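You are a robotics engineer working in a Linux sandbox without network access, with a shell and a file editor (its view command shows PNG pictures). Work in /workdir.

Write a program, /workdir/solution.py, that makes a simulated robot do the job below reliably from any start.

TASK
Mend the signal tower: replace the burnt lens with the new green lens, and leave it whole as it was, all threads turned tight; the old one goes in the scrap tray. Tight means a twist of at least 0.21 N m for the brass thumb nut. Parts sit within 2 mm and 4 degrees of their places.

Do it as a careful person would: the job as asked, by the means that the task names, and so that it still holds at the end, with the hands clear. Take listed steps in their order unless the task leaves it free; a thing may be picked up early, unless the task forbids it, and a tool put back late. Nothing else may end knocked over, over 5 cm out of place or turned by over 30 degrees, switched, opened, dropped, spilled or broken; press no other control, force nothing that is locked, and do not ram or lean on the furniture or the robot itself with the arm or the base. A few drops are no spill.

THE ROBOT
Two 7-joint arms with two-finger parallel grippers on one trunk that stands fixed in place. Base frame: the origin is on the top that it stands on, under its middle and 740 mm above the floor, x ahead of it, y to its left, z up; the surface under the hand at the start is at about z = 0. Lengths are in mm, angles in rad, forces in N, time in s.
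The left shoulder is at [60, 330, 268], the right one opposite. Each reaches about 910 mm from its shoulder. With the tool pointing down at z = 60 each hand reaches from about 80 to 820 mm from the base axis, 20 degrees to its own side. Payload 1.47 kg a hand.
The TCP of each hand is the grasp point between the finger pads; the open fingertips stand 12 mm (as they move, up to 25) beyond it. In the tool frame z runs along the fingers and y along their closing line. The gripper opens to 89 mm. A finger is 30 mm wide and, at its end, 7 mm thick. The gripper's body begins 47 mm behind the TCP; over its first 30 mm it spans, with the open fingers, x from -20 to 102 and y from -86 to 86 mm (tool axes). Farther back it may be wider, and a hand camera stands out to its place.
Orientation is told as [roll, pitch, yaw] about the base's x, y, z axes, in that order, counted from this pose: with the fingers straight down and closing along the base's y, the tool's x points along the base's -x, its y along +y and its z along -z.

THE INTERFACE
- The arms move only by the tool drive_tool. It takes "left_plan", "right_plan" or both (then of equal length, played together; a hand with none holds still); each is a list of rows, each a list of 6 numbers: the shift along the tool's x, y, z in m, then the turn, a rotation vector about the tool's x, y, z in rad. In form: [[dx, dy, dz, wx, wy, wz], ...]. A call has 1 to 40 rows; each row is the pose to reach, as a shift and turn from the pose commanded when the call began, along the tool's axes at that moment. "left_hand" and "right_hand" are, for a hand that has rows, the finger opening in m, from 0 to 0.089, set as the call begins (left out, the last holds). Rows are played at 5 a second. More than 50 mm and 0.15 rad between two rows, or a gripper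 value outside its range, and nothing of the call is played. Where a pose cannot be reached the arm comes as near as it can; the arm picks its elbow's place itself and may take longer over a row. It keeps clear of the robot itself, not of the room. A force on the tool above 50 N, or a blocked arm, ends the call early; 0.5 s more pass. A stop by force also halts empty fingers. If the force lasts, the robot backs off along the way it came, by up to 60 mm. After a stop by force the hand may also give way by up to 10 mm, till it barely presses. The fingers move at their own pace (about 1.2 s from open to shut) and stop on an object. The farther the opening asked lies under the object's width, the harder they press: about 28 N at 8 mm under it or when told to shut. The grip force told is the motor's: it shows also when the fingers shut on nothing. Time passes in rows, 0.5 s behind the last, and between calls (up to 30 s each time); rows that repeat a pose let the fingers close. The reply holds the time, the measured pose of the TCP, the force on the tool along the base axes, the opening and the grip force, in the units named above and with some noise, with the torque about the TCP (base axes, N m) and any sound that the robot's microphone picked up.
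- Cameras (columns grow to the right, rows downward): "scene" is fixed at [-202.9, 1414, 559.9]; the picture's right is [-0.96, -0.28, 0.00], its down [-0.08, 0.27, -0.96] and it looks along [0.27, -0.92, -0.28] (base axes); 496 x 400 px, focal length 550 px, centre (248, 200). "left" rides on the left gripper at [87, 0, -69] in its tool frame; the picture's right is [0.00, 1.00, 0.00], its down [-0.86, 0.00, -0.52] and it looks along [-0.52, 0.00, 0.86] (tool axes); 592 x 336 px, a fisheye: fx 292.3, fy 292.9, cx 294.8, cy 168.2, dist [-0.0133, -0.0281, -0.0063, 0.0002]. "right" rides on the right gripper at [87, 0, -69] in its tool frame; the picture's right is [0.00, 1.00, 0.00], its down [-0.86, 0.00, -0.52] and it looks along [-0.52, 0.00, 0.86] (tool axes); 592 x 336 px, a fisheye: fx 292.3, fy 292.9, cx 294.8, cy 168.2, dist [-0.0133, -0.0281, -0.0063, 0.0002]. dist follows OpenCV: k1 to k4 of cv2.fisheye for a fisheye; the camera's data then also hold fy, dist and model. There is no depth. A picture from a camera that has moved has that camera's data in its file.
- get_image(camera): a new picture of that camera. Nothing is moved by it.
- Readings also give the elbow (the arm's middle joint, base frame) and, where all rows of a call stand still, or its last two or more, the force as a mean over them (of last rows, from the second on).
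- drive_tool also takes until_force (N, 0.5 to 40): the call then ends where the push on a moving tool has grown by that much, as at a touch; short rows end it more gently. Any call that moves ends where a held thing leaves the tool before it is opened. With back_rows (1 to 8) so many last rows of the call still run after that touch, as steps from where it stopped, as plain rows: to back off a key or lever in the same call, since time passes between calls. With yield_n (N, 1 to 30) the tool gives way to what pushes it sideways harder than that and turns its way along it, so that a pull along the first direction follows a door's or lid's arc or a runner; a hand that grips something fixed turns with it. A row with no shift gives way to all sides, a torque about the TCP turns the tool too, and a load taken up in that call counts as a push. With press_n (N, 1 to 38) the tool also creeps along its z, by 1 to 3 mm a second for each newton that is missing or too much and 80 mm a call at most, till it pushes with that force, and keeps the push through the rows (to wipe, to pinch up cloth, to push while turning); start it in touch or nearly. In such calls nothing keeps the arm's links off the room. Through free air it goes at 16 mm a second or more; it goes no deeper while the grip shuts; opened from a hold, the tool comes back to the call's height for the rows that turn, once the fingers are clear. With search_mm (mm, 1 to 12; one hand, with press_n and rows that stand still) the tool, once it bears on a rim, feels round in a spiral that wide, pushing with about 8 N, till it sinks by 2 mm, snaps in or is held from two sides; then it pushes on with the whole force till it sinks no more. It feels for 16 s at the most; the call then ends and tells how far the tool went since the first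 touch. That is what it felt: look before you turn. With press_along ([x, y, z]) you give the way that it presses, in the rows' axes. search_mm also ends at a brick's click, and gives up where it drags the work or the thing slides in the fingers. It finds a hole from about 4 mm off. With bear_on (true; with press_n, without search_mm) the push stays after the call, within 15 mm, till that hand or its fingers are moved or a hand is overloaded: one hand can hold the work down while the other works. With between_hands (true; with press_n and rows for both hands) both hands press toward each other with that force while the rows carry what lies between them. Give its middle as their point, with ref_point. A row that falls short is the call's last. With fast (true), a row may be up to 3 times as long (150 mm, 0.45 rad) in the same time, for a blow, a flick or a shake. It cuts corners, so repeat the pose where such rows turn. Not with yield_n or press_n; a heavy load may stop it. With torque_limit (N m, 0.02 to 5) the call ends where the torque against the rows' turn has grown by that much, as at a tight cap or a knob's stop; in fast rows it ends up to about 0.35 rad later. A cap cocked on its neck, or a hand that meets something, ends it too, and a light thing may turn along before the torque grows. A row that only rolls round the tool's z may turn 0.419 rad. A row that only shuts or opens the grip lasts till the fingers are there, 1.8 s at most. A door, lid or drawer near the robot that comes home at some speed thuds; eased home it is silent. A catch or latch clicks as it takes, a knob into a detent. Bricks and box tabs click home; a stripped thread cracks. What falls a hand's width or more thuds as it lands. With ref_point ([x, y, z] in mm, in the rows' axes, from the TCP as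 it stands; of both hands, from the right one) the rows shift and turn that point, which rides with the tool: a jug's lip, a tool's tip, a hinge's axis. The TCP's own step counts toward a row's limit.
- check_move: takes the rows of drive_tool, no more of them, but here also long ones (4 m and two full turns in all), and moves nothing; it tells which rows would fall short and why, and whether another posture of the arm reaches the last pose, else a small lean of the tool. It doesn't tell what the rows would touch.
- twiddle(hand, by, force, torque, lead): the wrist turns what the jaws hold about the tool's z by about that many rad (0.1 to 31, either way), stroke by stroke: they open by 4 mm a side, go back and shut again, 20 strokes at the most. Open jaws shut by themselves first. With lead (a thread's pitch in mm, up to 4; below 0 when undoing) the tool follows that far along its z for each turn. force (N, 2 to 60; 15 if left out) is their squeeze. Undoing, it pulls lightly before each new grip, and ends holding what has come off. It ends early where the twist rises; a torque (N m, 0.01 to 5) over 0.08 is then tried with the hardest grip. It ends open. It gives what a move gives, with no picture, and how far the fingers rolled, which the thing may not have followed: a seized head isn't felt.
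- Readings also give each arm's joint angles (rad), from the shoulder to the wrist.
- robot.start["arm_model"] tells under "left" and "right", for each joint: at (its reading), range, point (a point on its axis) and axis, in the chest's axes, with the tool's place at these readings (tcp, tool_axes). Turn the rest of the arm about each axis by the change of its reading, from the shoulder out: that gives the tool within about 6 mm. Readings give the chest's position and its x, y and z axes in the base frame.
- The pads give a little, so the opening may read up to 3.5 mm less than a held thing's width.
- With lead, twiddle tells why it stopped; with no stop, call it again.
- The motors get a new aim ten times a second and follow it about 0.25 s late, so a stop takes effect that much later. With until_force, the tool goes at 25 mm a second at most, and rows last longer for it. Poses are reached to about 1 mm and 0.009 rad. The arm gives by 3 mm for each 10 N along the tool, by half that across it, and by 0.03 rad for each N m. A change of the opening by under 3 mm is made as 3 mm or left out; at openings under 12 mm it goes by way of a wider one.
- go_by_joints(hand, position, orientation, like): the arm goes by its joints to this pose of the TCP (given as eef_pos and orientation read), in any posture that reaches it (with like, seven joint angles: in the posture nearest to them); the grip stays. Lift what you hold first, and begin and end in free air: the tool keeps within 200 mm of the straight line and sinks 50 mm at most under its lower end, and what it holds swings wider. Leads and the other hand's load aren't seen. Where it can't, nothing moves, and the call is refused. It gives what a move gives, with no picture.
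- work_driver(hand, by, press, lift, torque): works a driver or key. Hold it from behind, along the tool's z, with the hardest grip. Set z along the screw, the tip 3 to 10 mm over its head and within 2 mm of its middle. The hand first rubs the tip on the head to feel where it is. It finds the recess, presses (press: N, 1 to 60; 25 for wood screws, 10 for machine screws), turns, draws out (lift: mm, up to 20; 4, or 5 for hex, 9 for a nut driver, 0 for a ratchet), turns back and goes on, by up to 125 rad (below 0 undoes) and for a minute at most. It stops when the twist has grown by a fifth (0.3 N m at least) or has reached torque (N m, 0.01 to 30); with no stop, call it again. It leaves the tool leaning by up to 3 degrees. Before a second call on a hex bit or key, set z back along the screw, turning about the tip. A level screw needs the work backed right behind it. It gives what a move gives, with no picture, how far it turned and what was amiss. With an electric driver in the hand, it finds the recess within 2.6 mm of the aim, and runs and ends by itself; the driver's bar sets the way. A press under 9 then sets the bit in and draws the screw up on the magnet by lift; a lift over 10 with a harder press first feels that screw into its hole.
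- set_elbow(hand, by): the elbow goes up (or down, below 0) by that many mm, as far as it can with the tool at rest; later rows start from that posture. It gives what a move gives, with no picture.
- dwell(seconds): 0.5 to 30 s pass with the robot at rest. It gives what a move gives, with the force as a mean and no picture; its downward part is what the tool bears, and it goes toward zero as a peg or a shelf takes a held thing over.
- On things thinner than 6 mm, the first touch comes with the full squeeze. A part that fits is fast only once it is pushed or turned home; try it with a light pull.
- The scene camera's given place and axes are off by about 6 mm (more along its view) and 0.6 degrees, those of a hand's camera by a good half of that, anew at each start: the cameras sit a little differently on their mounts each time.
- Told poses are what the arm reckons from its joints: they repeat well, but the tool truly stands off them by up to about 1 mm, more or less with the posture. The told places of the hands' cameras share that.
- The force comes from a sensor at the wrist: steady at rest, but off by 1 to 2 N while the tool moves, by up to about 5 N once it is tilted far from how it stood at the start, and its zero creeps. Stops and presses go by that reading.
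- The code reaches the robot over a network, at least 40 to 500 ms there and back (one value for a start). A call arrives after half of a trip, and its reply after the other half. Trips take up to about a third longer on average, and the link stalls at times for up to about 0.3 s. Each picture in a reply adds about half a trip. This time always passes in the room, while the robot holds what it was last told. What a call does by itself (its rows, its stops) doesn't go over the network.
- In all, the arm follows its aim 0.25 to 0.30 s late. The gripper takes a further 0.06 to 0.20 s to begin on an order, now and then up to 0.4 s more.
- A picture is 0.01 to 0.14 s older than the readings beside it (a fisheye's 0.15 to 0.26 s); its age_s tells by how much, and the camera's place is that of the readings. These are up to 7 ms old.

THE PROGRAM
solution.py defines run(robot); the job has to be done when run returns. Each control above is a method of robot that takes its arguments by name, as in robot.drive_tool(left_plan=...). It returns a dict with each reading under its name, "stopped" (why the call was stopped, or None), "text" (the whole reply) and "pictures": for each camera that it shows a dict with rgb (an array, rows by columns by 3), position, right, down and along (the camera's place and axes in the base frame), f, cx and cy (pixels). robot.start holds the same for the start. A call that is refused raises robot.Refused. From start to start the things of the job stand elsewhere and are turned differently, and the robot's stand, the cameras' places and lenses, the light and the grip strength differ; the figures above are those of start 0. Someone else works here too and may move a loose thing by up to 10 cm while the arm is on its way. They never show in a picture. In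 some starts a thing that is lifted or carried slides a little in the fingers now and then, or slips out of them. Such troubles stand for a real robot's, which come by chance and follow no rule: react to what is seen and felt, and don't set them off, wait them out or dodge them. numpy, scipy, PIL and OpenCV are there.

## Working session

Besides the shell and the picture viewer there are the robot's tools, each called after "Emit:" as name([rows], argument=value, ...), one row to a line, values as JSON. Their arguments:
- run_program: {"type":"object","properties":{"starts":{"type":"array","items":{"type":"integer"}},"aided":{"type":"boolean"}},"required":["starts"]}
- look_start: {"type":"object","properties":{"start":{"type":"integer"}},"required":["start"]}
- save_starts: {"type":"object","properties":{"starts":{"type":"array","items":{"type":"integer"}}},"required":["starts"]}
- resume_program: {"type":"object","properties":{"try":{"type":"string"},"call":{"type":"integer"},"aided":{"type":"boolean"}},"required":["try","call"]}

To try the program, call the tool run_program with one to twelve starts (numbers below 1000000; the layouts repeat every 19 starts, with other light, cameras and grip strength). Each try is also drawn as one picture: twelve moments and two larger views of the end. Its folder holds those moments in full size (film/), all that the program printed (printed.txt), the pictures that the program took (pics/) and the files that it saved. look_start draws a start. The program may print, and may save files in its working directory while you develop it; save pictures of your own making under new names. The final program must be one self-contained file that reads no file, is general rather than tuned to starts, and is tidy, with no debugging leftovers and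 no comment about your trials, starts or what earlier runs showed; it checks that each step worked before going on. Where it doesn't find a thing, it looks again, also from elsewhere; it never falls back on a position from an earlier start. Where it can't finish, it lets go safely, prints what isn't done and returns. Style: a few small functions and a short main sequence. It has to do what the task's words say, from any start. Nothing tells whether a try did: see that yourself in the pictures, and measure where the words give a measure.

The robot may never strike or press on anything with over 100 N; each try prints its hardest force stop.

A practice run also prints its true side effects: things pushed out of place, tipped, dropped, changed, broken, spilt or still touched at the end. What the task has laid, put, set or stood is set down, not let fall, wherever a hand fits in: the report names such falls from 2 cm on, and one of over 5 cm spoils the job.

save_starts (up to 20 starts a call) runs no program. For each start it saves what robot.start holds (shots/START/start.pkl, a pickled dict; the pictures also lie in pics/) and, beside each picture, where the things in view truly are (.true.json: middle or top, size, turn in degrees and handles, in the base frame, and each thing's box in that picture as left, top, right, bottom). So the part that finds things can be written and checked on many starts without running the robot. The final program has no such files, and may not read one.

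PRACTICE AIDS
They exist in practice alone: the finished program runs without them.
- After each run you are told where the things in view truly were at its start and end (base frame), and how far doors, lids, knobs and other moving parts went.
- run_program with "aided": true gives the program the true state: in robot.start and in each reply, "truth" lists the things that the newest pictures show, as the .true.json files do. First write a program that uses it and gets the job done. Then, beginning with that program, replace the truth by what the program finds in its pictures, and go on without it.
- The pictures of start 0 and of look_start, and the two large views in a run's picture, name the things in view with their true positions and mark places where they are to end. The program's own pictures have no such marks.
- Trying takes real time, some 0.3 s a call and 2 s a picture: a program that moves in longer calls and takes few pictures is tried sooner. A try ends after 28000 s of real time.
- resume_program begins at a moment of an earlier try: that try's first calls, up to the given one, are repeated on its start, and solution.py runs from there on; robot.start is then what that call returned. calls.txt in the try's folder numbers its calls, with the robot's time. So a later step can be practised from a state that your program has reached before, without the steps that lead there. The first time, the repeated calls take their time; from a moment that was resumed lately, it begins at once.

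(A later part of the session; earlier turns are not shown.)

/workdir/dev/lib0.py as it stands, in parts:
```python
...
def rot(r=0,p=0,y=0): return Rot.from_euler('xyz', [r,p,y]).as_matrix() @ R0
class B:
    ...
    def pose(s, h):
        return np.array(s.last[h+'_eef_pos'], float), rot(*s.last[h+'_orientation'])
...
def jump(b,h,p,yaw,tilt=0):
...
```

```bash
cd /workdir; ls runs; ls runs/009*; grep -H 'REFUSED\||' runs/0{09,1?,20}*/printed.txt | cut -c1-200; cut -c1-200 runs/010*/printed.txt
```

```text
002_start2
003_start0
004_start3
005_start3
006_start3
007_start3
008_start11
009_start19
009_start21
009_start22
009_start23
009_start24
009_start26
009_start28
009_start29
009_start31
009_start33
009_start35
009_start37
runs/009_start19:
calls.txt
film
film.png
pics
printed.txt
solution.py
survey.pkl

runs/009_start21:
calls.txt
film
film.png
pics
printed.txt
solution.py
survey.pkl

runs/009_start22:
calls.txt
film
film.png
pics
printed.txt
solution.py
survey.pkl

runs/009_start23:
calls.txt
film
film.png
pics
printed.txt
solution.py
survey.pkl

runs/009_start24:
calls.txt
film
film.png
pics
printed.txt
solution.py
survey.pkl

runs/009_start26:
calls.txt
film
film.png
pics
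printed.txt
solution.py
survey.pkl

runs/009_start28:
calls.txt
film
film.png
pics
printed.txt
solution.py
survey.pkl

runs/009_start29:
calls.txt
film
film.png
pics
printed.txt
solution.py
survey.pkl

runs/009_start31:
calls.txt
film
film.png
pics
printed.txt
solution.py
survey.pkl

runs/009_start33:
calls.txt
film
film.png
pics
printed.txt
solution.py
survey.pkl

runs/009_start35:
calls.txt
film
film.png
pics
printed.txt
solution.py
survey.pkl

runs/009_start37:
calls.txt
film
film.png
pics
printed.txt
solution.py
survey.pkl
runs/009_start19/printed.txt:REFUSED right [np.float64(185.0), np.float64(150.0), 280] -0.8 0 it found no way there; nothing moved
runs/009_start21/printed.txt:REFUSED right [np.float64(185.0), np.float64(200.0), 280] -0.8 0 it found no way there; nothing moved
runs/009_start21/printed.txt:REFUSED right [np.float64(185.0), np.float64(200.0), 280] -2.4 0 it found no way there; nothing moved
runs/009_start21/printed.txt:REFUSED right [np.float64(185.0), np.float64(200.0), 280] -3.9 0 it found no way there; nothing moved
runs/009_start21/printed.txt:REFUSED right [np.float64(185.0), np.float64(200.0), 220] -3.9 0 it found no way there; nothing moved
runs/009_start23/printed.txt:REFUSED right [np.float64(185.0), np.float64(150.0), 280] -0.8 0 it found no way there; nothing moved
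runs/009_start29/printed.txt:REFUSED right [np.float64(135.0), np.float64(150.0), 280] -0.8 0 it found no way there; nothing moved
runs/009_start31/printed.txt:REFUSED right [np.float64(185.0), np.float64(200.0), 280] -0.8 0 it found no way there; nothing moved
runs/009_start31/printed.txt:REFUSED right [np.float64(185.0), np.float64(200.0), 280] -2.4 0 it found no way there; nothing moved
runs/009_start31/printed.txt:REFUSED right [np.float64(185.0), np.float64(200.0), 280] -3.9 0 it found no way there; nothing moved
runs/009_start31/printed.txt:REFUSED right [np.float64(185.0), np.float64(200.0), 220] -3.9 0 it found no way there; nothing moved
runs/009_start33/printed.txt:REFUSED right [np.float64(185.0), np.float64(200.0), 280] -0.8 0 it found no way there; nothing moved
runs/009_start33/printed.txt:REFUSED right [np.float64(185.0), np.float64(200.0), 280] -2.4 0 it found no way there; nothing moved
runs/009_start33/printed.txt:REFUSED right [np.float64(185.0), np.float64(200.0), 280] -3.9 0 it found no way there; nothing moved
runs/009_start33/printed.txt:REFUSED right [np.float64(185.0), np.float64(200.0), 220] -3.9 0 it found no way there; nothing moved
runs/009_start37/printed.txt:REFUSED right [np.float64(185.0), np.float64(200.0), 280] -0.8 0 it found no way there; nothing moved
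runs/009_start37/printed.txt:REFUSED right [np.float64(185.0), np.float64(200.0), 280] -2.4 0 it found no way there; nothing moved
runs/009_start37/printed.txt:REFUSED right [np.float64(185.0), np.float64(200.0), 280] -3.9 0 it found no way there; nothing moved
runs/009_start37/printed.txt:REFUSED right [np.float64(185.0), np.float64(200.0), 220] -3.9 0 it found no way there; nothing movedgrep: runs/01?*/printed.txt: No such file or directory
grep: runs/020*/printed.txt: No such file or directory
cut: 'runs/010*/printed.txt': No such file or directory
```

```bash
cd /workdir && ls && ls dev runs view && cat dev/lib0.py && cat dev/kin.py && cat dev/mont.py
```

```text
dev
pics
runs
shots
solution.py
start0
view
dev:
kin.py
lib0.py
mont.py

runs:
002_start2
003_start0
004_start3
005_start3
006_start3
007_start3
008_start11
009_start19
009_start21
009_start22
009_start23
009_start24
009_start26
009_start28
009_start29
009_start31
009_start33
009_start35
009_start37

view:
a.png
leaf.png
scenes_a.png
scenes_b.png
import numpy as np, pickle, time
from scipy.spatial.transform import Rotation as Rot
R0 = np.diag([-1., 1, -1])
def rot(r=0,p=0,y=0): return Rot.from_euler('xyz', [r,p,y]).as_matrix() @ R0
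class B:
    def __init__(s, robot):
        s.r = robot; s.last = robot.start
    def call(s, name, **k):
        s.last = getattr(s.r, name)(**k); return s.last
    def pose(s, h):
        return np.array(s.last[h+'_eef_pos'], float), rot(*s.last[h+'_orientation'])
    def rows(s, h, p, R, step=40, turn=0.14):
        p0, Ra = s.pose(h)
        d = Ra.T @ (np.array(p, float) - p0); w = Rot.from_matrix(Ra.T @ R).as_rotvec()
        n = int(max(1, np.ceil(np.linalg.norm(d)/step), np.ceil(np.linalg.norm(w)/turn)))
        return [list(map(float, np.r_[d/1000*i/n, w*i/n])) for i in range(1, n+1)]
    def move(s, h, p, R, step=40, turn=0.14, hand=None, **k):
        a = {h+'_plan': s.rows(h, p, R, step, turn)}
        if hand is not None: a[h+'_hand'] = hand/1000
        o = s.call('drive_tool', **a, **k)
        print('move', h, np.round(p,1), '->', o[h+'_eef_pos'], o[h+'_orientation'], 'F', o[h+'_wrist_force'], 'T', o[h+'_torque'], 'gap', o[h+'_finger_gap'], (o['stopped'] or '')[:75], 't', o['time_s'])
        extra(o)
        return o
    def grip(s, h, mm):
        o = s.call('drive_tool', **{h+'_plan': [[0]*6], h+'_hand': mm/1000})
        print('grip', h, mm, '->', o[h+'_eef_pos'], o[h+'_orientation'], 'F', o[h+'_wrist_force'], 'T', o[h+'_torque'], 'gap', o[h+'_finger_gap'], o[h+'_finger_force'], (o['stopped'] or '')[:75], 't', o['time_s'])
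        extra(o)
        return o
    def pic(s, c):
        return s.r.get_image(camera=c)
def truth(o):
    return {t['name']: t for t in o.get('truth', [])}
def Ry(a): return Rot.from_rotvec([0,a,0]).as_matrix()
def wrap(a): return (a+np.pi)%(2*np.pi)-np.pi
BASE={'left':np.array([60.,330]),'right':np.array([60.,-330])}
def jump(b,h,p,yaw,tilt=0):
    R=rot(y=yaw)@Ry(tilt)
    w=np.array(p,float)-247*R[:,2]
    d=w[:2]-BASE[h]; az=np.arctan2(d[1],d[0]); s=1 if h=='right' else -1
    like=[s*az,0,0,1.7,0,1.4,s*wrap(az-yaw-np.pi)]
    try:
        o=b.call('go_by_joints',hand=h,position=list(map(float,p)),orientation=list(map(float,Rot.from_matrix(R@R0).as_euler('xyz'))),like=list(map(float,like)))
    except b.r.Refused as e:
        print('REFUSED',h,p,yaw,tilt,e); return None
    print('jump',h,np.round(p,1),yaw,tilt,'->',o[h+'_eef_pos'],o[h+'_orientation'],'q',o[h+'_joint angles'],'elbow',o[h+'_elbow'],o['stopped'],'t',o['time_s'])
    extra(o)
    return o
def extra(o):
    for l in o['text'].split('\n'):
        if not l.startswith(('time_s','left_','right_','chest','head pan','stops so far','stopped in row')) and 'joints allow' not in l: print('     |',l)
import numpy as np, pickle
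from scipy.spatial.transform import Rotation as Rot
from scipy.optimize import least_squares
M = pickle.load(open('/workdir/shots/0/start.pkl','rb'))['arm_model']
R0 = np.diag([-1., 1, -1])
def rot(r=0,p=0,y=0): return Rot.from_euler('xyz', [r,p,y]).as_matrix() @ R0
def fk(h,q):
    m=M[h]; R=np.eye(3); t=np.zeros(3); pts=[]
    for i in range(7):
        p=np.array(m['point'][i]); a=np.array(m['axis'][i]); a=a/np.linalg.norm(a)
        pts.append(R@p+t+[0,0,268])
        Ri=Rot.from_rotvec(a*(q[i]-m['at'][i])).as_matrix()
        t=t+R@(p-Ri@p); R=R@Ri
    return R@np.array(m['tcp'])+t+[0,0,268], R@np.array(m['tool_axes']).T, np.array(pts)
def ik(h,p,R,q0,w=0.002):
    lo,hi=np.array(M[h]['range']).T
    def f(q):
        P,Q,_=fk(h,q)
        return np.r_[(P-p)/100,Rot.from_matrix(R.T@Q).as_rotvec(),w*(q-q0)]
    s=least_squares(f,np.clip(q0,lo+1e-3,hi-1e-3),bounds=(lo,hi))
    return s.x, np.linalg.norm(s.fun[:6])
if __name__=='__main__':
    np.set_printoptions(precision=2,suppress=True)
    print(fk('left',[0.019, -1.651, 0.696, 2.569, 0.813, 2.072, 1.997]))
    print(fk('right',[0]*7)); print(fk('left',[0]*7))
import cv2, numpy as np, sys
# mont.py out cols scale files...
out, cols, sc = sys.argv[1], int(sys.argv[2]), float(sys.argv[3])
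ims=[]
for f in sys.argv[4:]:
    crop=None
    if ':' in f: f,c=f.split(':'); crop=list(map(int,c.split(',')))
    im=cv2.imread(f)
    if crop: im=im[crop[1]:crop[3],crop[0]:crop[2]]
    im=cv2.resize(im,None,fx=sc,fy=sc,interpolation=cv2.INTER_CUBIC if sc>=1 else cv2.INTER_AREA)
    cv2.putText(im,'/'.join(f.split('/')[-3::2])[:-4],(3,12),0,0.4,(0,255,255),1); ims.append(im)
H=max(i.shape[0] for i in ims); W=max(i.shape[1] for i in ims)
ims=[cv2.copyMakeBorder(i,0,H-i.shape[0],0,W-i.shape[1],0) for i in ims]
while len(ims)%cols: ims.append(ims[0]*0)
cv2.imwrite(out,np.vstack([np.hstack(ims[i:i+cols]) for i in range(0,len(ims),cols)]))
```

```bash
cd /workdir && cat solution.py | sed -n 1,250p; ls runs/007_start3 runs/009_start19; cat shots/0/pics/*.true.json | head -80; nproc; free -g
```

```text
import numpy as np, pickle, time
from scipy.spatial.transform import Rotation as Rot
R0 = np.diag([-1., 1, -1])
def rot(r=0,p=0,y=0): return Rot.from_euler('xyz', [r,p,y]).as_matrix() @ R0
class B:
    def __init__(s, robot):
        s.r = robot; s.last = robot.start
    def call(s, name, **k):
        s.last = getattr(s.r, name)(**k); return s.last
    def pose(s, h):
        return np.array(s.last[h+'_eef_pos'], float), rot(*s.last[h+'_orientation'])
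    def rows(s, h, p, R, step=40, turn=0.14):
        p0, Ra = s.pose(h)
        d = Ra.T @ (np.array(p, float) - p0); w = Rot.from_matrix(Ra.T @ R).as_rotvec()
        n = int(max(1, np.ceil(np.linalg.norm(d)/step), np.ceil(np.linalg.norm(w)/turn)))
        return [list(map(float, np.r_[d/1000*i/n, w*i/n])) for i in range(1, n+1)]
    def move(s, h, p, R, step=40, turn=0.14, hand=None, **k):
        a = {h+'_plan': s.rows(h, p, R, step, turn)}
        if hand is not None: a[h+'_hand'] = hand/1000
        o = s.call('drive_tool', **a, **k)
        print('move', h, np.round(p,1), '->', o[h+'_eef_pos'], o[h+'_orientation'], 'F', o[h+'_wrist_force'], 'T', o[h+'_torque'], 'gap', o[h+'_finger_gap'], (o['stopped'] or '')[:75], 't', o['time_s'])
        extra(o)
        return o
    def grip(s, h, mm):
        o = s.call('drive_tool', **{h+'_plan': [[0]*6], h+'_hand': mm/1000})
        print('grip', h, mm, '->', o[h+'_eef_pos'], o[h+'_orientation'], 'F', o[h+'_wrist_force'], 'T', o[h+'_torque'], 'gap', o[h+'_finger_gap'], o[h+'_finger_force'], (o['stopped'] or '')[:75], 't', o['time_s'])
        extra(o)
        return o
    def pic(s, c):
        return s.r.get_image(camera=c)
def truth(o):
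    return {t['name']: t for t in o.get('truth', [])}
def Ry(a): return Rot.from_rotvec([0,a,0]).as_matrix()
def wrap(a): return (a+np.pi)%(2*np.pi)-np.pi
BASE={'left':np.array([60.,330]),'right':np.array([60.,-330])}
def jump(b,h,p,yaw,tilt=0):
    R=rot(y=yaw)@Ry(tilt)
    w=np.array(p,float)-247*R[:,2]
    d=w[:2]-BASE[h]; az=np.arctan2(d[1],d[0]); s=1 if h=='right' else -1
    like=[s*az,0,0,1.7,0,1.4,s*wrap(az-yaw-np.pi)]
    try:
        o=b.call('go_by_joints',hand=h,position=list(map(float,p)),orientation=list(map(float,Rot.from_matrix(R@R0).as_euler('xyz'))),like=list(map(float,like)))
    except b.r.Refused as e:
        print('REFUSED',h,p,yaw,tilt,e); return None
    print('jump',h,np.round(p,1),yaw,tilt,'->',o[h+'_eef_pos'],o[h+'_orientation'],'q',o[h+'_joint angles'],'elbow',o[h+'_elbow'],o['stopped'],'t',o['time_s'])
    extra(o)
    return o
def extra(o):
    for l in o['text'].split('\n'):
        if not l.startswith(('time_s','left_','right_','chest','head pan','stops so far','stopped in row')) and 'joints allow' not in l: print('     |',l)
TILT=0.52
np.set_printoptions(suppress=True,precision=2,linewidth=200)
def run(robot):
    b = B(robot); h='right'
    tr=truth(robot.start)
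    q=robot.start['left_joint angles'][6]
    jump(b,'left',[390,330,480],q-np.pi)
    jump(b,'left',[60+480*np.cos(1.1),330+480*np.sin(1.1),480],1.1+q-np.pi)
    pics=[]
    def snap():
        o=b.pic(h); pics.append(o['pictures'][h]); tr.update(truth(o))
    for p,y in (([300,-150,400],-1.2),([290,110,400],-1.2),([150,30,400],-0.6)):
        jump(b,h,p,y,TILT); snap()
    T=np.array(tr['brass thumb nut']['centre'][:2])
    for d,z,y,t in (((0,0),250,-0.8,TILT),((0,0),280,-0.8,0),((0,0),280,-2.4,0),((0,0),280,-3.9,0),((0,0),220,-3.9,0)):
        if jump(b,h,[*(T+d),z+(0 if t or z>250 else 0)],y,t):
            b.call('dwell',seconds=0.5); snap()
    pickle.dump((pics,tr),open('survey.pkl','wb'))
runs/007_start3:
calls.txt
film
film.png
pics
printed.txt
solution.py

runs/009_start19:
calls.txt
film
film.png
pics
printed.txt
solution.py
survey.pkl
{"time_s": 0.0, "things": [{"name": "green lens", "centre": [60.0, 106.0, 20.0], "size": [50.0, 50.0, 40.0], "yaw": -24.0, "tilt": 0, "foot_top_z": [0.0, 40.0], "box": [87, -94, 146, -43]}, {"name": "orange lens", "centre": [185.0, 150.0, 96.0], "size": [50.0, 50.0, 40.0], "yaw": -90.0, "tilt": 0, "foot_top_z": [76.0, 116.0], "box": [93, -47, 135, 0]}, {"name": "red lens", "centre": [185.0, 150.0, 132.0], "size": [50.0, 50.0, 40.0], "yaw": -90.0, "tilt": 0, "foot_top_z": [112.0, 152.0], "box": [77, -51, 125, 3]}, {"name": "grey tower cover", "centre": [185.0, 150.0, 157.0], "size": [50.0, 50.0, 18.0], "yaw": -90.0, "tilt": 0, "foot_top_z": [148.0, 166.0], "box": [59, -50, 112, 8]}, {"name": "brass thumb nut", "centre": [185.0, 150.0, 173.0], "size": [28.0, 27.0, 15.0], "yaw": -90.0, "tilt": 0, "foot_top_z": [166.0, 181.0], "box": [61, -39, 94, -2]}, {"name": "burnt lens", "centre": [185.0, 150.0, 60.0], "size": [50.0, 50.0, 40.0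], "yaw": -90.0, "tilt": 0, "foot_top_z": [40.0, 80.0], "box": [108, -44, 144, -3]}, {"name": "scrap tray", "top": [274.0, -138.0, 4.0], "size": [118.0, 98.0], "yaw": -106.0}, {"name": "leaflet", "centre": [425.0, 445.0, 133.0], "size": [420.0, 193.0, 265.0], "yaw": -89.0, "tilt": 0, "foot_top_z": [0.0, 265.0], "box": [130, 51, 492, 226]}]}{"time_s": 0.0, "things": [{"name": "green lens", "centre": [60.0, 106.0, 20.0], "size": [50.0, 50.0, 40.0], "yaw": -24.0, "tilt": 0, "foot_top_z": [0.0, 40.0], "box": [325, -96, 366, -63]}, {"name": "orange lens", "centre": [185.0, 150.0, 96.0], "size": [50.0, 50.0, 40.0], "yaw": -90.0, "tilt": 0, "foot_top_z": [76.0, 116.0], "box": [361, -34, 389, 2]}, {"name": "red lens", "centre": [185.0, 150.0, 132.0], "size": [50.0, 50.0, 40.0], "yaw": -90.0, "tilt": 0, "foot_top_z": [112.0, 152.0], "box": [367, -37, 399, 2]}, {"name": "grey tower cover", "centre": [185.0, 150.0, 157.0], "size": [50.0, 50.0, 18.0], "yaw": -90.0, "tilt": 0, "foot_top_z": [148.0, 166.0], "box": [374, -42, 426, 6]}, {"name": "brass thumb nut", "centre": [185.0, 150.0, 173.0], "size": [28.0, 27.0, 15.0], "yaw": -90.0, "tilt": 0, "foot_top_z": [166.0, 181.0], "box": [388, -33, 420, -5]}, {"name": "burnt lens", "centre": [185.0, 150.0, 60.0], "size": [50.0, 50.0, 40.0], "yaw": -90.0, "tilt": 0, "foot_top_z": [40.0, 80.0], "box": [356, -30, 378, 2]}, {"name": "scrap tray", "top": [274.0, -138.0, 4.0], "size": [118.0, 98.0], "yaw": -106.0}, {"name": "leaflet", "centre": [425.0, 445.0, 133.0], "size": [420.0, 193.0, 265.0], "yaw": -89.0, "tilt": 0, "foot_top_z": [0.0, 265.0], "box": [392, 67, 589, 242]}]}{"time_s": 0.0, "things": [{"name": "green lens", "centre": [60.0, 106.0, 20.0], "size": [50.0, 50.0, 40.0], "yaw": -24.0, "tilt": 0, "foot_top_z": [0.0, 40.0], "box": [294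, 249, 303, 269]}, {"name": "orange lens", "centre": [185.0, 150.0, 96.0], "size": [50.0, 50.0, 40.0], "yaw": -90.0, "tilt": 0, "foot_top_z": [76.0, 116.0], "box": [232, 226, 251, 241]}, {"name": "red lens", "centre": [185.0, 150.0, 132.0], "size": [50.0, 50.0, 40.0], "yaw": -90.0, "tilt": 0, "foot_top_z": [112.0, 152.0], "box": [232, 212, 251, 228]}, {"name": "grey tower cover", "centre": [185.0, 150.0, 157.0], "size": [50.0, 50.0, 18.0], "yaw": -90.0, "tilt": 0, "foot_top_z": [148.0, 166.0], "box": [232, 204, 252, 214]}, {"name": "brass thumb nut", "centre": [185.0, 150.0, 173.0], "size": [28.0, 27.0, 15.0], "yaw": -90.0, "tilt": 0, "foot_top_z": [166.0, 181.0], "box": [236, 199, 247, 207]}, {"name": "burnt lens", "centre": [185.0, 150.0, 60.0], "size": [50.0, 50.0, 40.0], "yaw": -90.0, "tilt": 0, "foot_top_z": [40.0, 80.0], "box": [232, 238, 251, 255]}, {"name": "scrap tray", "top": [274.0, -138.0, 4.0], "size": [118.0, 98.0], "yaw": -106.0}, {"name": "leaflet", "centre": [425.0, 445.0, 133.0], "size": [420.0, 193.0, 265.0], "yaw": -89.0, "tilt": 0, "foot_top_z": [0.0, 265.0], "box": [0, 167, 175, 362]}]}2
               total        used        free      shared  buff/cache   available
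Mem:               3           0           3           0           0           3
Swap:              0           0           0
```

```bash
cd /workdir && cat runs/007_start3/solution.py | sed -n 55,200p; cat runs/009_start21/printed.txt | cut -c1-260; python3 -c "
import pickle
m=pickle.load(open('shots/0/start.pkl','rb'))
print(m.keys()); print(m['arm_model'])"
```

```text
def run(robot):
    b = B(robot)
    T = np.array([185.,0]); h='right'
    jump(b,'left',[330,200,400],-1.57,-1.2)
    spots=[(400,-170),(400,-90),(400,-10),(251,-191)]
    for (name,z0,zg,tilt),S in zip([('cover',148,4,0),('red',112,12,TILT),('orange',76,12,TILT),('burnt',40,12,TILT)],spots):
        print('=====',name)
        R=rot(y=-0.8)@Ry(tilt)
        jump(b,h,tcp([*T,240],R),-0.8,tilt); b.move(h,tcp([*T,200],R),R,hand=66); b.pic(h)
        o=b.move(h,tcp([*T,z0+zg],R),R,step=10,until_force=8); b.pic(h)
        if o['stopped']: return
        o=b.grip(h,0); b.pic(h)
        if o[h+'_finger_gap']<45: return
        for z in (z0+zg+1,z0+zg+2,z0+zg+3,z0+zg+10,165,200):
            o=b.move(h,tcp([*T,z],R),R,step=8,until_force=15)
            if o['stopped']: return
        b.pic(h)
        b.move(h,tcp([*T,250],R),R,step=20); b.pic(h)
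        y=-1.57 
        R=rot(y=y)@Ry(tilt)
        jump(b,h,tcp([330,120,440],R) if 0 else tcp([330,20,440],R),y,tilt); b.pic('left')
        y=-1.57 if name!='burnt' else -0.3
        R=rot(y=y)@Ry(tilt)
        jump(b,h,tcp([*S,230],R),y,tilt)
        b.move(h,tcp([*S,70],R),R); b.pic(h)
        b.move(h,tcp([*S,0],R),R,step=3,until_force=4)
        b.grip(h,66)
        b.move(h,tcp([*S,70],R),R); b.pic(h)
        b.move(h,tcp([*S,230],R),R)
    b.pic('scene')
    jump(b,h,[330,-130,230],0.1-0.3,-0.6)
    b.move(h,[330,-130,90],rot(y=-0.2)@Ry(-0.6)); b.pic(h)
jump left [390 330 480] -0.6195926535897933 0 -> [389.7, 330.0, 480.2] [0.005, 0.0, -0.623] q [-0.192, -0.374, 0.133, 1.667, 0.047, 1.841, 2.464] elbow [3.9, 312.2, 560.0] None t 1.7
jump left [277.7 757.8 480. ] 0.48040734641020677 0 -> [279.3, 756.5, 479.7] [-0.002, 0.0, 0.48] q [-0.719, 0.188, -0.469, 1.087, 0.091, 1.887, 2.466] elbow [120.0, 413.9, 547.0] None t 4.0
jump right [ 300 -150  400] -1.2 0.52 -> [299.7, -150.1, 399.9] [0.002, 0.518, -1.203] q [0.218, -0.616, 0.0, 2.175, 0.513, 1.655, -1.696] elbow [-63.1, -357.1, 537.9] None t 5.6
jump right [290 110 400] -1.2 0.52 -> [289.8, 110.0, 399.8] [0.0, 0.52, -1.197] q [1.009, -0.169, -0.098, 1.868, 0.459, 1.197, -1.152] elbow [65.0, -331.1, 566.2] None t 8.2
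jump right [150  30 400] -0.6 0.52 -> [150.6, 30.1, 399.9] [0.004, 0.519, -0.598] q [1.101, -0.433, -0.079, 2.061, 0.487, 1.485, -1.546] elbow [30.2, -398.9, 556.1] None t 10.4
jump right [185. 200. 250.] -0.8 0.52 -> [184.6, 199.5, 249.7] [0.0, 0.517, -0.801] q [0.744, 0.098, 0.452, 1.981, 0.545, 0.925, -1.452] elbow [99.9, -261.8, 555.0] None t 12.8
REFUSED right [np.float64(185.0), np.float64(200.0), 280] -0.8 0 it found no way there; nothing moved
REFUSED right [np.float64(185.0), np.float64(200.0), 280] -2.4 0 it found no way there; nothing moved
REFUSED right [np.float64(185.0), np.float64(200.0), 280] -3.9 0 it found no way there; nothing moved
REFUSED right [np.float64(185.0), np.float64(200.0), 220] -3.9 0 it found no way there; nothing moved
dict_keys(['stopped', 'text', 'time_s', 'left_eef_pos', 'left_orientation', 'left_wrist_force', 'left_torque', 'left_finger_gap', 'left_finger_force', 'left_joint angles', 'left_elbow', 'right_eef_pos', 'right_orientation', 'right_wrist_force', 'right_torque', 'right_finger_gap', 'right_finger_force', 'right_joint angles', 'right_elbow', 'chest position', 'chest axes', 'pictures', 'arm_model'])
{'left': {'at': [-0.96325, -0.56287, 0.43965, 1.97816, 0.23091, 1.67866, 2.58274], 'range': [[-3.05433, 3.05433], [-2.02458, 2.05949], [-3.05433, 3.05433], [-0.05236, 3.15905], [-3.05433, 3.05433], [-1.65806, 3.10669], [-3.05433, 3.05433]], 'point': [[60.0, 330.0, 0.0], [60.0, 330.0, 0.0], [-29.3, 201.6, 247.8], [12.0, 221.8, 273.2], [303.1, 383.1, 385.3], [303.1, 383.1, 385.3], [367.6, 423.4, 288.4]], 'axis': [[0.0, 0.0, -1.0], [-0.821, 0.5709, 0.0], [0.3047, 0.4381, -0.8457], [-0.5374, 0.8122, 0.2272], [-0.8427, -0.5273, -0.1084], [-0.5304, 0.8477, -0.0003], [-0.0008, -0.0001, 1.0]], 'slides': [False, False, False, False, False, False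, False], 'tcp': [367.7, 423.4, 138.6], 'tool_axes': [[-1.0, -0.0002, -0.0008], [-0.0002, 1.0, 0.0001], [0.0008, 0.0001, -1.0]]}, 'right': {'at': [0.85957, -0.05079, 0.07784, 1.47184, 0.00611, 1.72194, -2.20243], 'range': [[-3.05433, 3.05433], [-2.02458, 2.05949], [-3.05433, 3.05433], [-0.05236, 3.15905], [-3.05433, 3.05433], [-1.65806, 3.10669], [-3.05433, 3.05433]], 'point': [[60.0, -330.0, 0.0], [60.0, -330.0, 0.0], [50.3, -341.3, 292.7], [81.3, -299.0, 295.3], [274.5, -35.1, 423.0], [274.5, -35.1, 423.0], [319.2, 26.2, 325.9]], 'axis': [[0.0, 0.0, 1.0], [-0.7575, 0.6528, 0.0], [-0.0332, -0.0385, 0.9987], [-0.806, 0.5919, -0.004], [0.5848, 0.7973, 0.1491], [-0.8065, 0.5912, 0.0021], [-0.0026, 0.0, -1.0]], 'slides': [False, False, False, False, False, False, False], 'tcp': [318.8, 26.2, 176.1], 'tool_axes': [[-1.0, 0.0008, 0.0026], [0.0008, 1.0, 0.0], [-0.0026, 0.0, -1.0]]}}
```

View /workdir/runs/009_start21/film.png

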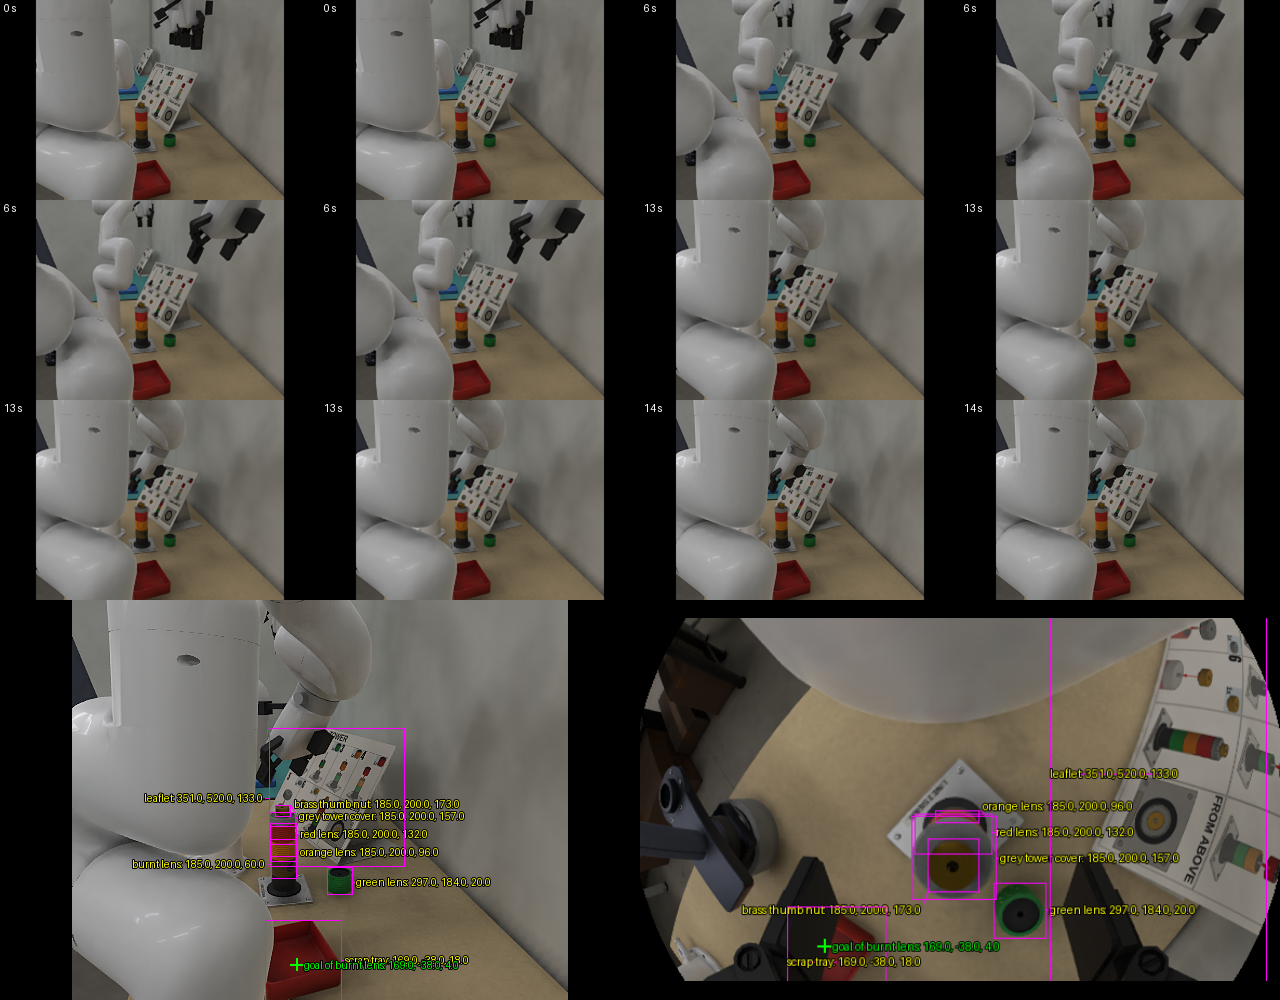

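```bash
cd /workdir && cat dev/lib0.py > solution.py && cat >> solution.py <<'EOF'
TILT=0.52
np.set_printoptions(suppress=True,precision=2,linewidth=200)
import sys, io, contextlib
def run(robot):
    f=open('log.txt','w')
    with contextlib.redirect_stdout(f):
        main(robot)
    f.close()
def check(b,h,p,R):
    p0,Ra=b.pose(h)
    d = Ra.T @ (np.array(p, float) - p0); w = Rot.from_matrix(Ra.T @ R).as_rotvec()
    o=b.r.check_move(**{h+'_plan':[list(map(float,np.r_[d/1000*k/4,w*k/4])) for k in (1,2,3,4)]})
    return o['text'].replace('\n',' | ')[:400]
def main(robot):
    b = B(robot); h='right'
    q=robot.start['left_joint angles'][6]
    jump(b,'left',[390,330,480],q-np.pi)
    T=np.array([185,200.])
    for name,parks in (('az0',[]),('az1.1',[(1.1,480,480)]),('az1.57',[(1.57,480,480)]),('az1.57far',[(1.57,650,450)]),('az0.8far',[(.8,600,450)])):
        print('=========',name)
        for az,r,z in parks:
            jump(b,'left',[60+r*np.cos(az),330+r*np.sin(az),z],az+q-np.pi)
        if jump(b,h,[185,50,280],-1.6,0):
            for y in (-0.8,-1.6,-2.4,-3.2):
                for z in (280,190):
                    print(y,z,check(b,h,[*T,z],rot(y=y)))
EOF
```

```text
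(no output)
```

Emit:
run_program(starts=[21], aided=true)

```text
start 21: the program ran to its end; ended at 15 s after 50 calls; force stops 0; side effects: none; picture: runs/010_start21/film.png
truly, at the start (base frame, mm): green lens middle [297.0, 184.0, 20.0], turned 64.0 degrees; orange lens middle [185.0, 200.0, 96.0], turned -90.0 degrees; red lens middle [185.0, 200.0, 132.0], turned -90.0 degrees; grey tower cover middle [185.0, 200.0, 157.0], turned -90.0 degrees; brass thumb nut middle [185.0, 200.0, 173.0], turned -90.0 degrees; burnt lens middle [185.0, 200.0, 60.0], turned -90.0 degrees; scrap tray top [169.0, -38.0, 4.0], turned -80.0 degrees; leaflet middle [351.0, 520.0, 133.0], turned -73.0 degrees; scrap tray middle [169.0, -38.0, 18.0], turned -80.0 degrees
truly, at the end (base frame, mm): green lens middle [297.0, 184.0, 20.0], turned 64.0 degrees; orange lens middle [185.0, 200.0, 96.0], turned -90.0 degrees; red lens middle [185.0, 200.0, 132.0], turned -90.0 degrees; grey tower cover middle [185.0, 200.0, 157.0], turned -90.0 degrees; brass thumb nut middle [185.0, 200.0, 173.0], turned -90.0 degrees; burnt lens middle [185.0, 200.0, 60.0], turned -90.0 degrees; scrap tray top [169.0, -38.0, 4.0], turned -80.0 degrees; scrap tray middle [169.0, -38.0, 18.0], turned -80.0 degrees
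```

```bash
cd /workdir && cut -c1-330 runs/010_start21/log.txt
```

```text
jump left [390 330 480] -0.6195926535897933 0 -> [389.8, 329.9, 480.3] [0.001, 0.0, -0.622] q [-0.187, -0.37, 0.129, 1.663, 0.047, 1.843, 2.466] elbow [4.9, 313.2, 560.0] None t 1.7
========= az0
jump right [185  50 280] -1.6 0 -> [185.1, 49.9, 279.8] [0.001, -0.004, -1.602] q [1.246, -0.258, 0.007, 2.161, 0.0, 1.243, -0.286] elbow [52.1, -353.0, 565.1] None t 4.6
-0.8 280 right hand would fall short: row 4 (row 4: the arm would meet the other arm; short by 21.0 mm and 0.105 rad; no clear posture reaches the last pose from here; it does with the tool turned by [-0.175, 0.192, 0.0] rad about the base axes)
-0.8 190 right hand would fall short: row 3, 4 (row 3: the arm would meet the other arm; short by 7.0 mm and 0.035 rad; no clear posture reaches the last pose from here; it does with the tool turned by [0.0, 0.262, 0.0] rad about the base axes)
-1.6 280 every row is in reach
-1.6 190 right hand would fall short: row 4 (row 4: the arm would meet the other arm; short by 14.0 mm and 0.0 rad; no clear posture reaches the last pose from here; it does with the tool turned by [0.0, 0.262, 0.0] rad about the base axes)
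-2.4 280 every row is in reach
-2.4 190 right hand would fall short: row 4 (row 4: the arm would meet the other arm; short by 45.0 mm and 0.209 rad; no clear posture reaches the last pose from here; it does with the tool turned by [0.192, 0.175, 0.0] rad about the base axes)
-3.2 280 every row is in reach
-3.2 190 every row is in reach
========= az1.1
jump left [277.7 757.8 480. ] 0.48040734641020677 0 -> [276.3, 759.3, 479.7] [-0.005, -0.002, 0.484] q [-0.726, 0.194, -0.476, 1.079, 0.098, 1.89, 2.461] elbow [120.1, 415.9, 546.9] None t 6.9
jump right [185  50 280] -1.6 0 -> [185.1, 50.0, 280.0] [0.001, -0.004, -1.6] q [1.246, -0.258, 0.009, 2.161, 0.0, 1.243, -0.288] elbow [52.1, -353.0, 565.1] None t 7.7
-0.8 280 right hand would fall short: row 3, 4 (row 3: the arm would meet the other arm; short by 30.0 mm and 0.175 rad; no clear posture reaches the last pose from here; it does with the tool turned by [0.384, 0.367, 0.0] rad about the base axes)
-0.8 190 right hand would fall short: row 2, 3, 4 (row 2: the arm would meet the other arm; short by 10.0 mm and 0.052 rad; no clear posture reaches the last pose from here)
-1.6 280 right hand would fall short: row 3, 4 (row 3: the arm would meet the other arm; short by 6.0 mm and 0.0 rad; no clear posture reaches the last pose from here)
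-1.6 190 right hand would fall short: row 4 (row 4: the arm would meet the other arm; short by 12.0 mm and 0.0 rad; no clear posture reaches the last pose from here; it does with the tool turned by [0.192, 0.175, 0.0] rad about the base axes)
-2.4 280 right hand would fall short: row 4 (row 4: the arm would meet the other arm; short by 38.0 mm and 0.209 rad; no clear posture reaches the last pose from here)
-2.4 190 right hand would fall short: row 3, 4 (row 3: the arm would meet the other arm; short by 8.0 mm and 0.035 rad; no clear posture reaches the last pose from here)
-3.2 280 right hand would fall short: row 3, 4 (row 3: the arm would meet the other arm; short by 12.0 mm and 0.122 rad; no clear posture reaches the last pose from here; it does with the tool turned by [0.262, -0.017, 0.0] rad about the base axes)
-3.2 190 right hand would fall short: row 3, 4 (row 3: the arm would meet the other arm; short by 25.0 mm and 0.227 rad; no clear posture reaches the last pose from here; it does with the tool turned by [0.262, -0.017, 0.0] rad about the base axes)
========= az1.57
jump left [ 60.4 810.  480. ] 0.9504073464102065 0 -> [61.1, 809.8, 480.2] [-0.002, 0.001, 0.947] q [-1.208, 0.19, -0.452, 1.08, 0.087, 1.89, 2.464] elbow [75.1, 432.9, 546.9] None t 10.6
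jump right [185  50 280] -1.6 0 -> [185.0, 50.1, 280.0] [0.001, -0.004, -1.6] q [1.246, -0.258, 0.009, 2.159, 0.0, 1.243, -0.288] elbow [52.1, -353.0, 565.1] None t 11.4
-0.8 280 right hand would fall short: row 3, 4 (row 3: the arm would meet the other arm; short by 8.0 mm and 0.052 rad; no clear posture reaches the last pose from here; it does with the tool turned by [0.384, 0.367, 0.0] rad about the base axes)
-0.8 190 right hand would fall short: row 3, 4 (row 3: the arm would meet the other arm; short by 12.0 mm and 0.052 rad; no clear posture reaches the last pose from here; it does with the tool turned by [0.384, 0.367, 0.0] rad about the base axes)
-1.6 280 right hand would fall short: row 4 (row 4: the arm would meet the other arm; short by 27.0 mm and 0.0 rad; no clear posture reaches the last pose from here; it does with the tool turned by [0.0, 0.262, 0.0] rad about the base axes)
-1.6 190 right hand would fall short: row 3, 4 (row 3: the arm would meet the other arm; short by 11.0 mm and 0.0 rad; no clear posture reaches the last pose from here; it does with the tool turned by [0.0, 0.262, 0.0] rad about the base axes)
-2.4 280 right hand would fall short: row 4 (row 4: the arm would meet the other arm; short by 11.0 mm and 0.052 rad; no clear posture reaches the last pose from here; it does with the tool turned by [0.192, 0.175, 0.0] rad about the base axes)
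-2.4 190 right hand would fall short: row 4 (row 4: the arm would meet the other arm; short by 19.0 mm and 0.087 rad; no clear posture reaches the last pose from here; it does with the tool turned by [0.384, 0.349, 0.0] rad about the base axes)
-3.2 280 right hand would fall short: row 4 (row 4: the arm would meet the other arm; short by 15.0 mm and 0.157 rad; no clear posture reaches the last pose from here; it does with the tool turned by [0.262, -0.017, 0.0] rad about the base axes)
-3.2 190 right hand would fall short: row 4 (row 4: the arm would meet the other arm; short by 38.0 mm and 0.349 rad; no clear posture reaches the last pose from here; it does with the tool turned by [0.262, -0.017, 0.0] rad about the base axes)
========= az1.57far
REFUSED left [np.float64(60.517612361976624), np.float64(979.9997939056925), 450] 0.9504073464102065 0 it found no way there; nothing moved
jump right [185  50 280] -1.6 0 -> [185.0, 50.1, 279.9] [0.001, -0.004, -1.6] q [1.246, -0.258, 0.009, 2.159, 0.0, 1.243, -0.288] elbow [52.1, -353.0, 565.1] None t 13.0
-0.8 280 right hand would fall short: row 3, 4 (row 3: the arm would meet the other arm; short by 8.0 mm and 0.052 rad; no clear posture reaches the last pose from here; it does with the tool turned by [0.384, 0.367, 0.0] rad about the base axes)
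-0.8 190 right hand would fall short: row 3, 4 (row 3: the arm would meet the other arm; short by 12.0 mm and 0.052 rad; no clear posture reaches the last pose from here; it does with the tool turned by [0.384, 0.367, 0.0] rad about the base axes)
-1.6 280 right hand would fall short: row 4 (row 4: the arm would meet the other arm; short by 27.0 mm and 0.0 rad; no clear posture reaches the last pose from here; it does with the tool turned by [0.0, 0.262, 0.0] rad about the base axes)
-1.6 190 right hand would fall short: row 3, 4 (row 3: the arm would meet the other arm; short by 11.0 mm and 0.0 rad; no clear posture reaches the last pose from here; it does with the tool turned by [0.0, 0.262, 0.0] rad about the base axes)
-2.4 280 right hand would fall short: row 4 (row 4: the arm would meet the other arm; short by 11.0 mm and 0.052 rad; no clear posture reaches the last pose from here; it does with the tool turned by [0.192, 0.175, 0.0] rad about the base axes)
-2.4 190 right hand would fall short: row 4 (row 4: the arm would meet the other arm; short by 19.0 mm and 0.087 rad; no clear posture reaches the last pose from here; it does with the tool turned by [0.384, 0.349, 0.0] rad about the base axes)
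-3.2 280 right hand would fall short: row 4 (row 4: the arm would meet the other arm; short by 15.0 mm and 0.157 rad; no clear posture reaches the last pose from here; it does with the tool turned by [0.262, -0.017, 0.0] rad about the base axes)
-3.2 190 right hand would fall short: row 4 (row 4: the arm would meet the other arm; short by 38.0 mm and 0.349 rad; no clear posture reaches the last pose from here; it does with the tool turned by [0.262, -0.017, 0.0] rad about the base axes)
========= az0.8far
REFUSED left [np.float64(478.0240256082992), np.float64(760.4136545397137), 450] 0.18040734641020695 0 it found no way there; nothing moved
jump right [185  50 280] -1.6 0 -> [185.0, 50.1, 279.9] [0.001, -0.004, -1.6] q [1.246, -0.258, 0.009, 2.159, 0.0, 1.243, -0.288] elbow [52.1, -353.0, 565.1] None t 14.5
-0.8 280 right hand would fall short: row 3, 4 (row 3: the arm would meet the other arm; short by 8.0 mm and 0.052 rad; no clear posture reaches the last pose from here; it does with the tool turned by [0.384, 0.367, 0.0] rad about the base axes)
-0.8 190 right hand would fall short: row 3, 4 (row 3: the arm would meet the other arm; short by 12.0 mm and 0.052 rad; no clear posture reaches the last pose from here; it does with the tool turned by [0.384, 0.367, 0.0] rad about the base axes)
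-1.6 280 right hand would fall short: row 4 (row 4: the arm would meet the other arm; short by 27.0 mm and 0.0 rad; no clear posture reaches the last pose from here; it does with the tool turned by [0.0, 0.262, 0.0] rad about the base axes)
-1.6 190 right hand would fall short: row 3, 4 (row 3: the arm would meet the other arm; short by 11.0 mm and 0.0 rad; no clear posture reaches the last pose from here; it does with the tool turned by [0.0, 0.262, 0.0] rad about the base axes)
-2.4 280 right hand would fall short: row 4 (row 4: the arm would meet the other arm; short by 11.0 mm and 0.052 rad; no clear posture reaches the last pose from here; it does with the tool turned by [0.192, 0.175, 0.0] rad about the base axes)
-2.4 190 right hand would fall short: row 4 (row 4: the arm would meet the other arm; short by 19.0 mm and 0.087 rad; no clear posture reaches the last pose from here; it does with the tool turned by [0.384, 0.349, 0.0] rad about the base axes)
-3.2 280 right hand would fall short: row 4 (row 4: the arm would meet the other arm; short by 15.0 mm and 0.157 rad; no clear posture reaches the last pose from here; it does with the tool turned by [0.262, -0.017, 0.0] rad about the base axes)
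-3.2 190 right hand would fall short: row 4 (row 4: the arm would meet the other arm; short by 38.0 mm and 0.349 rad; no clear posture reaches the last pose from here; it does with the tool turned by [0.262, -0.017, 0.0] rad about the base axes)
```

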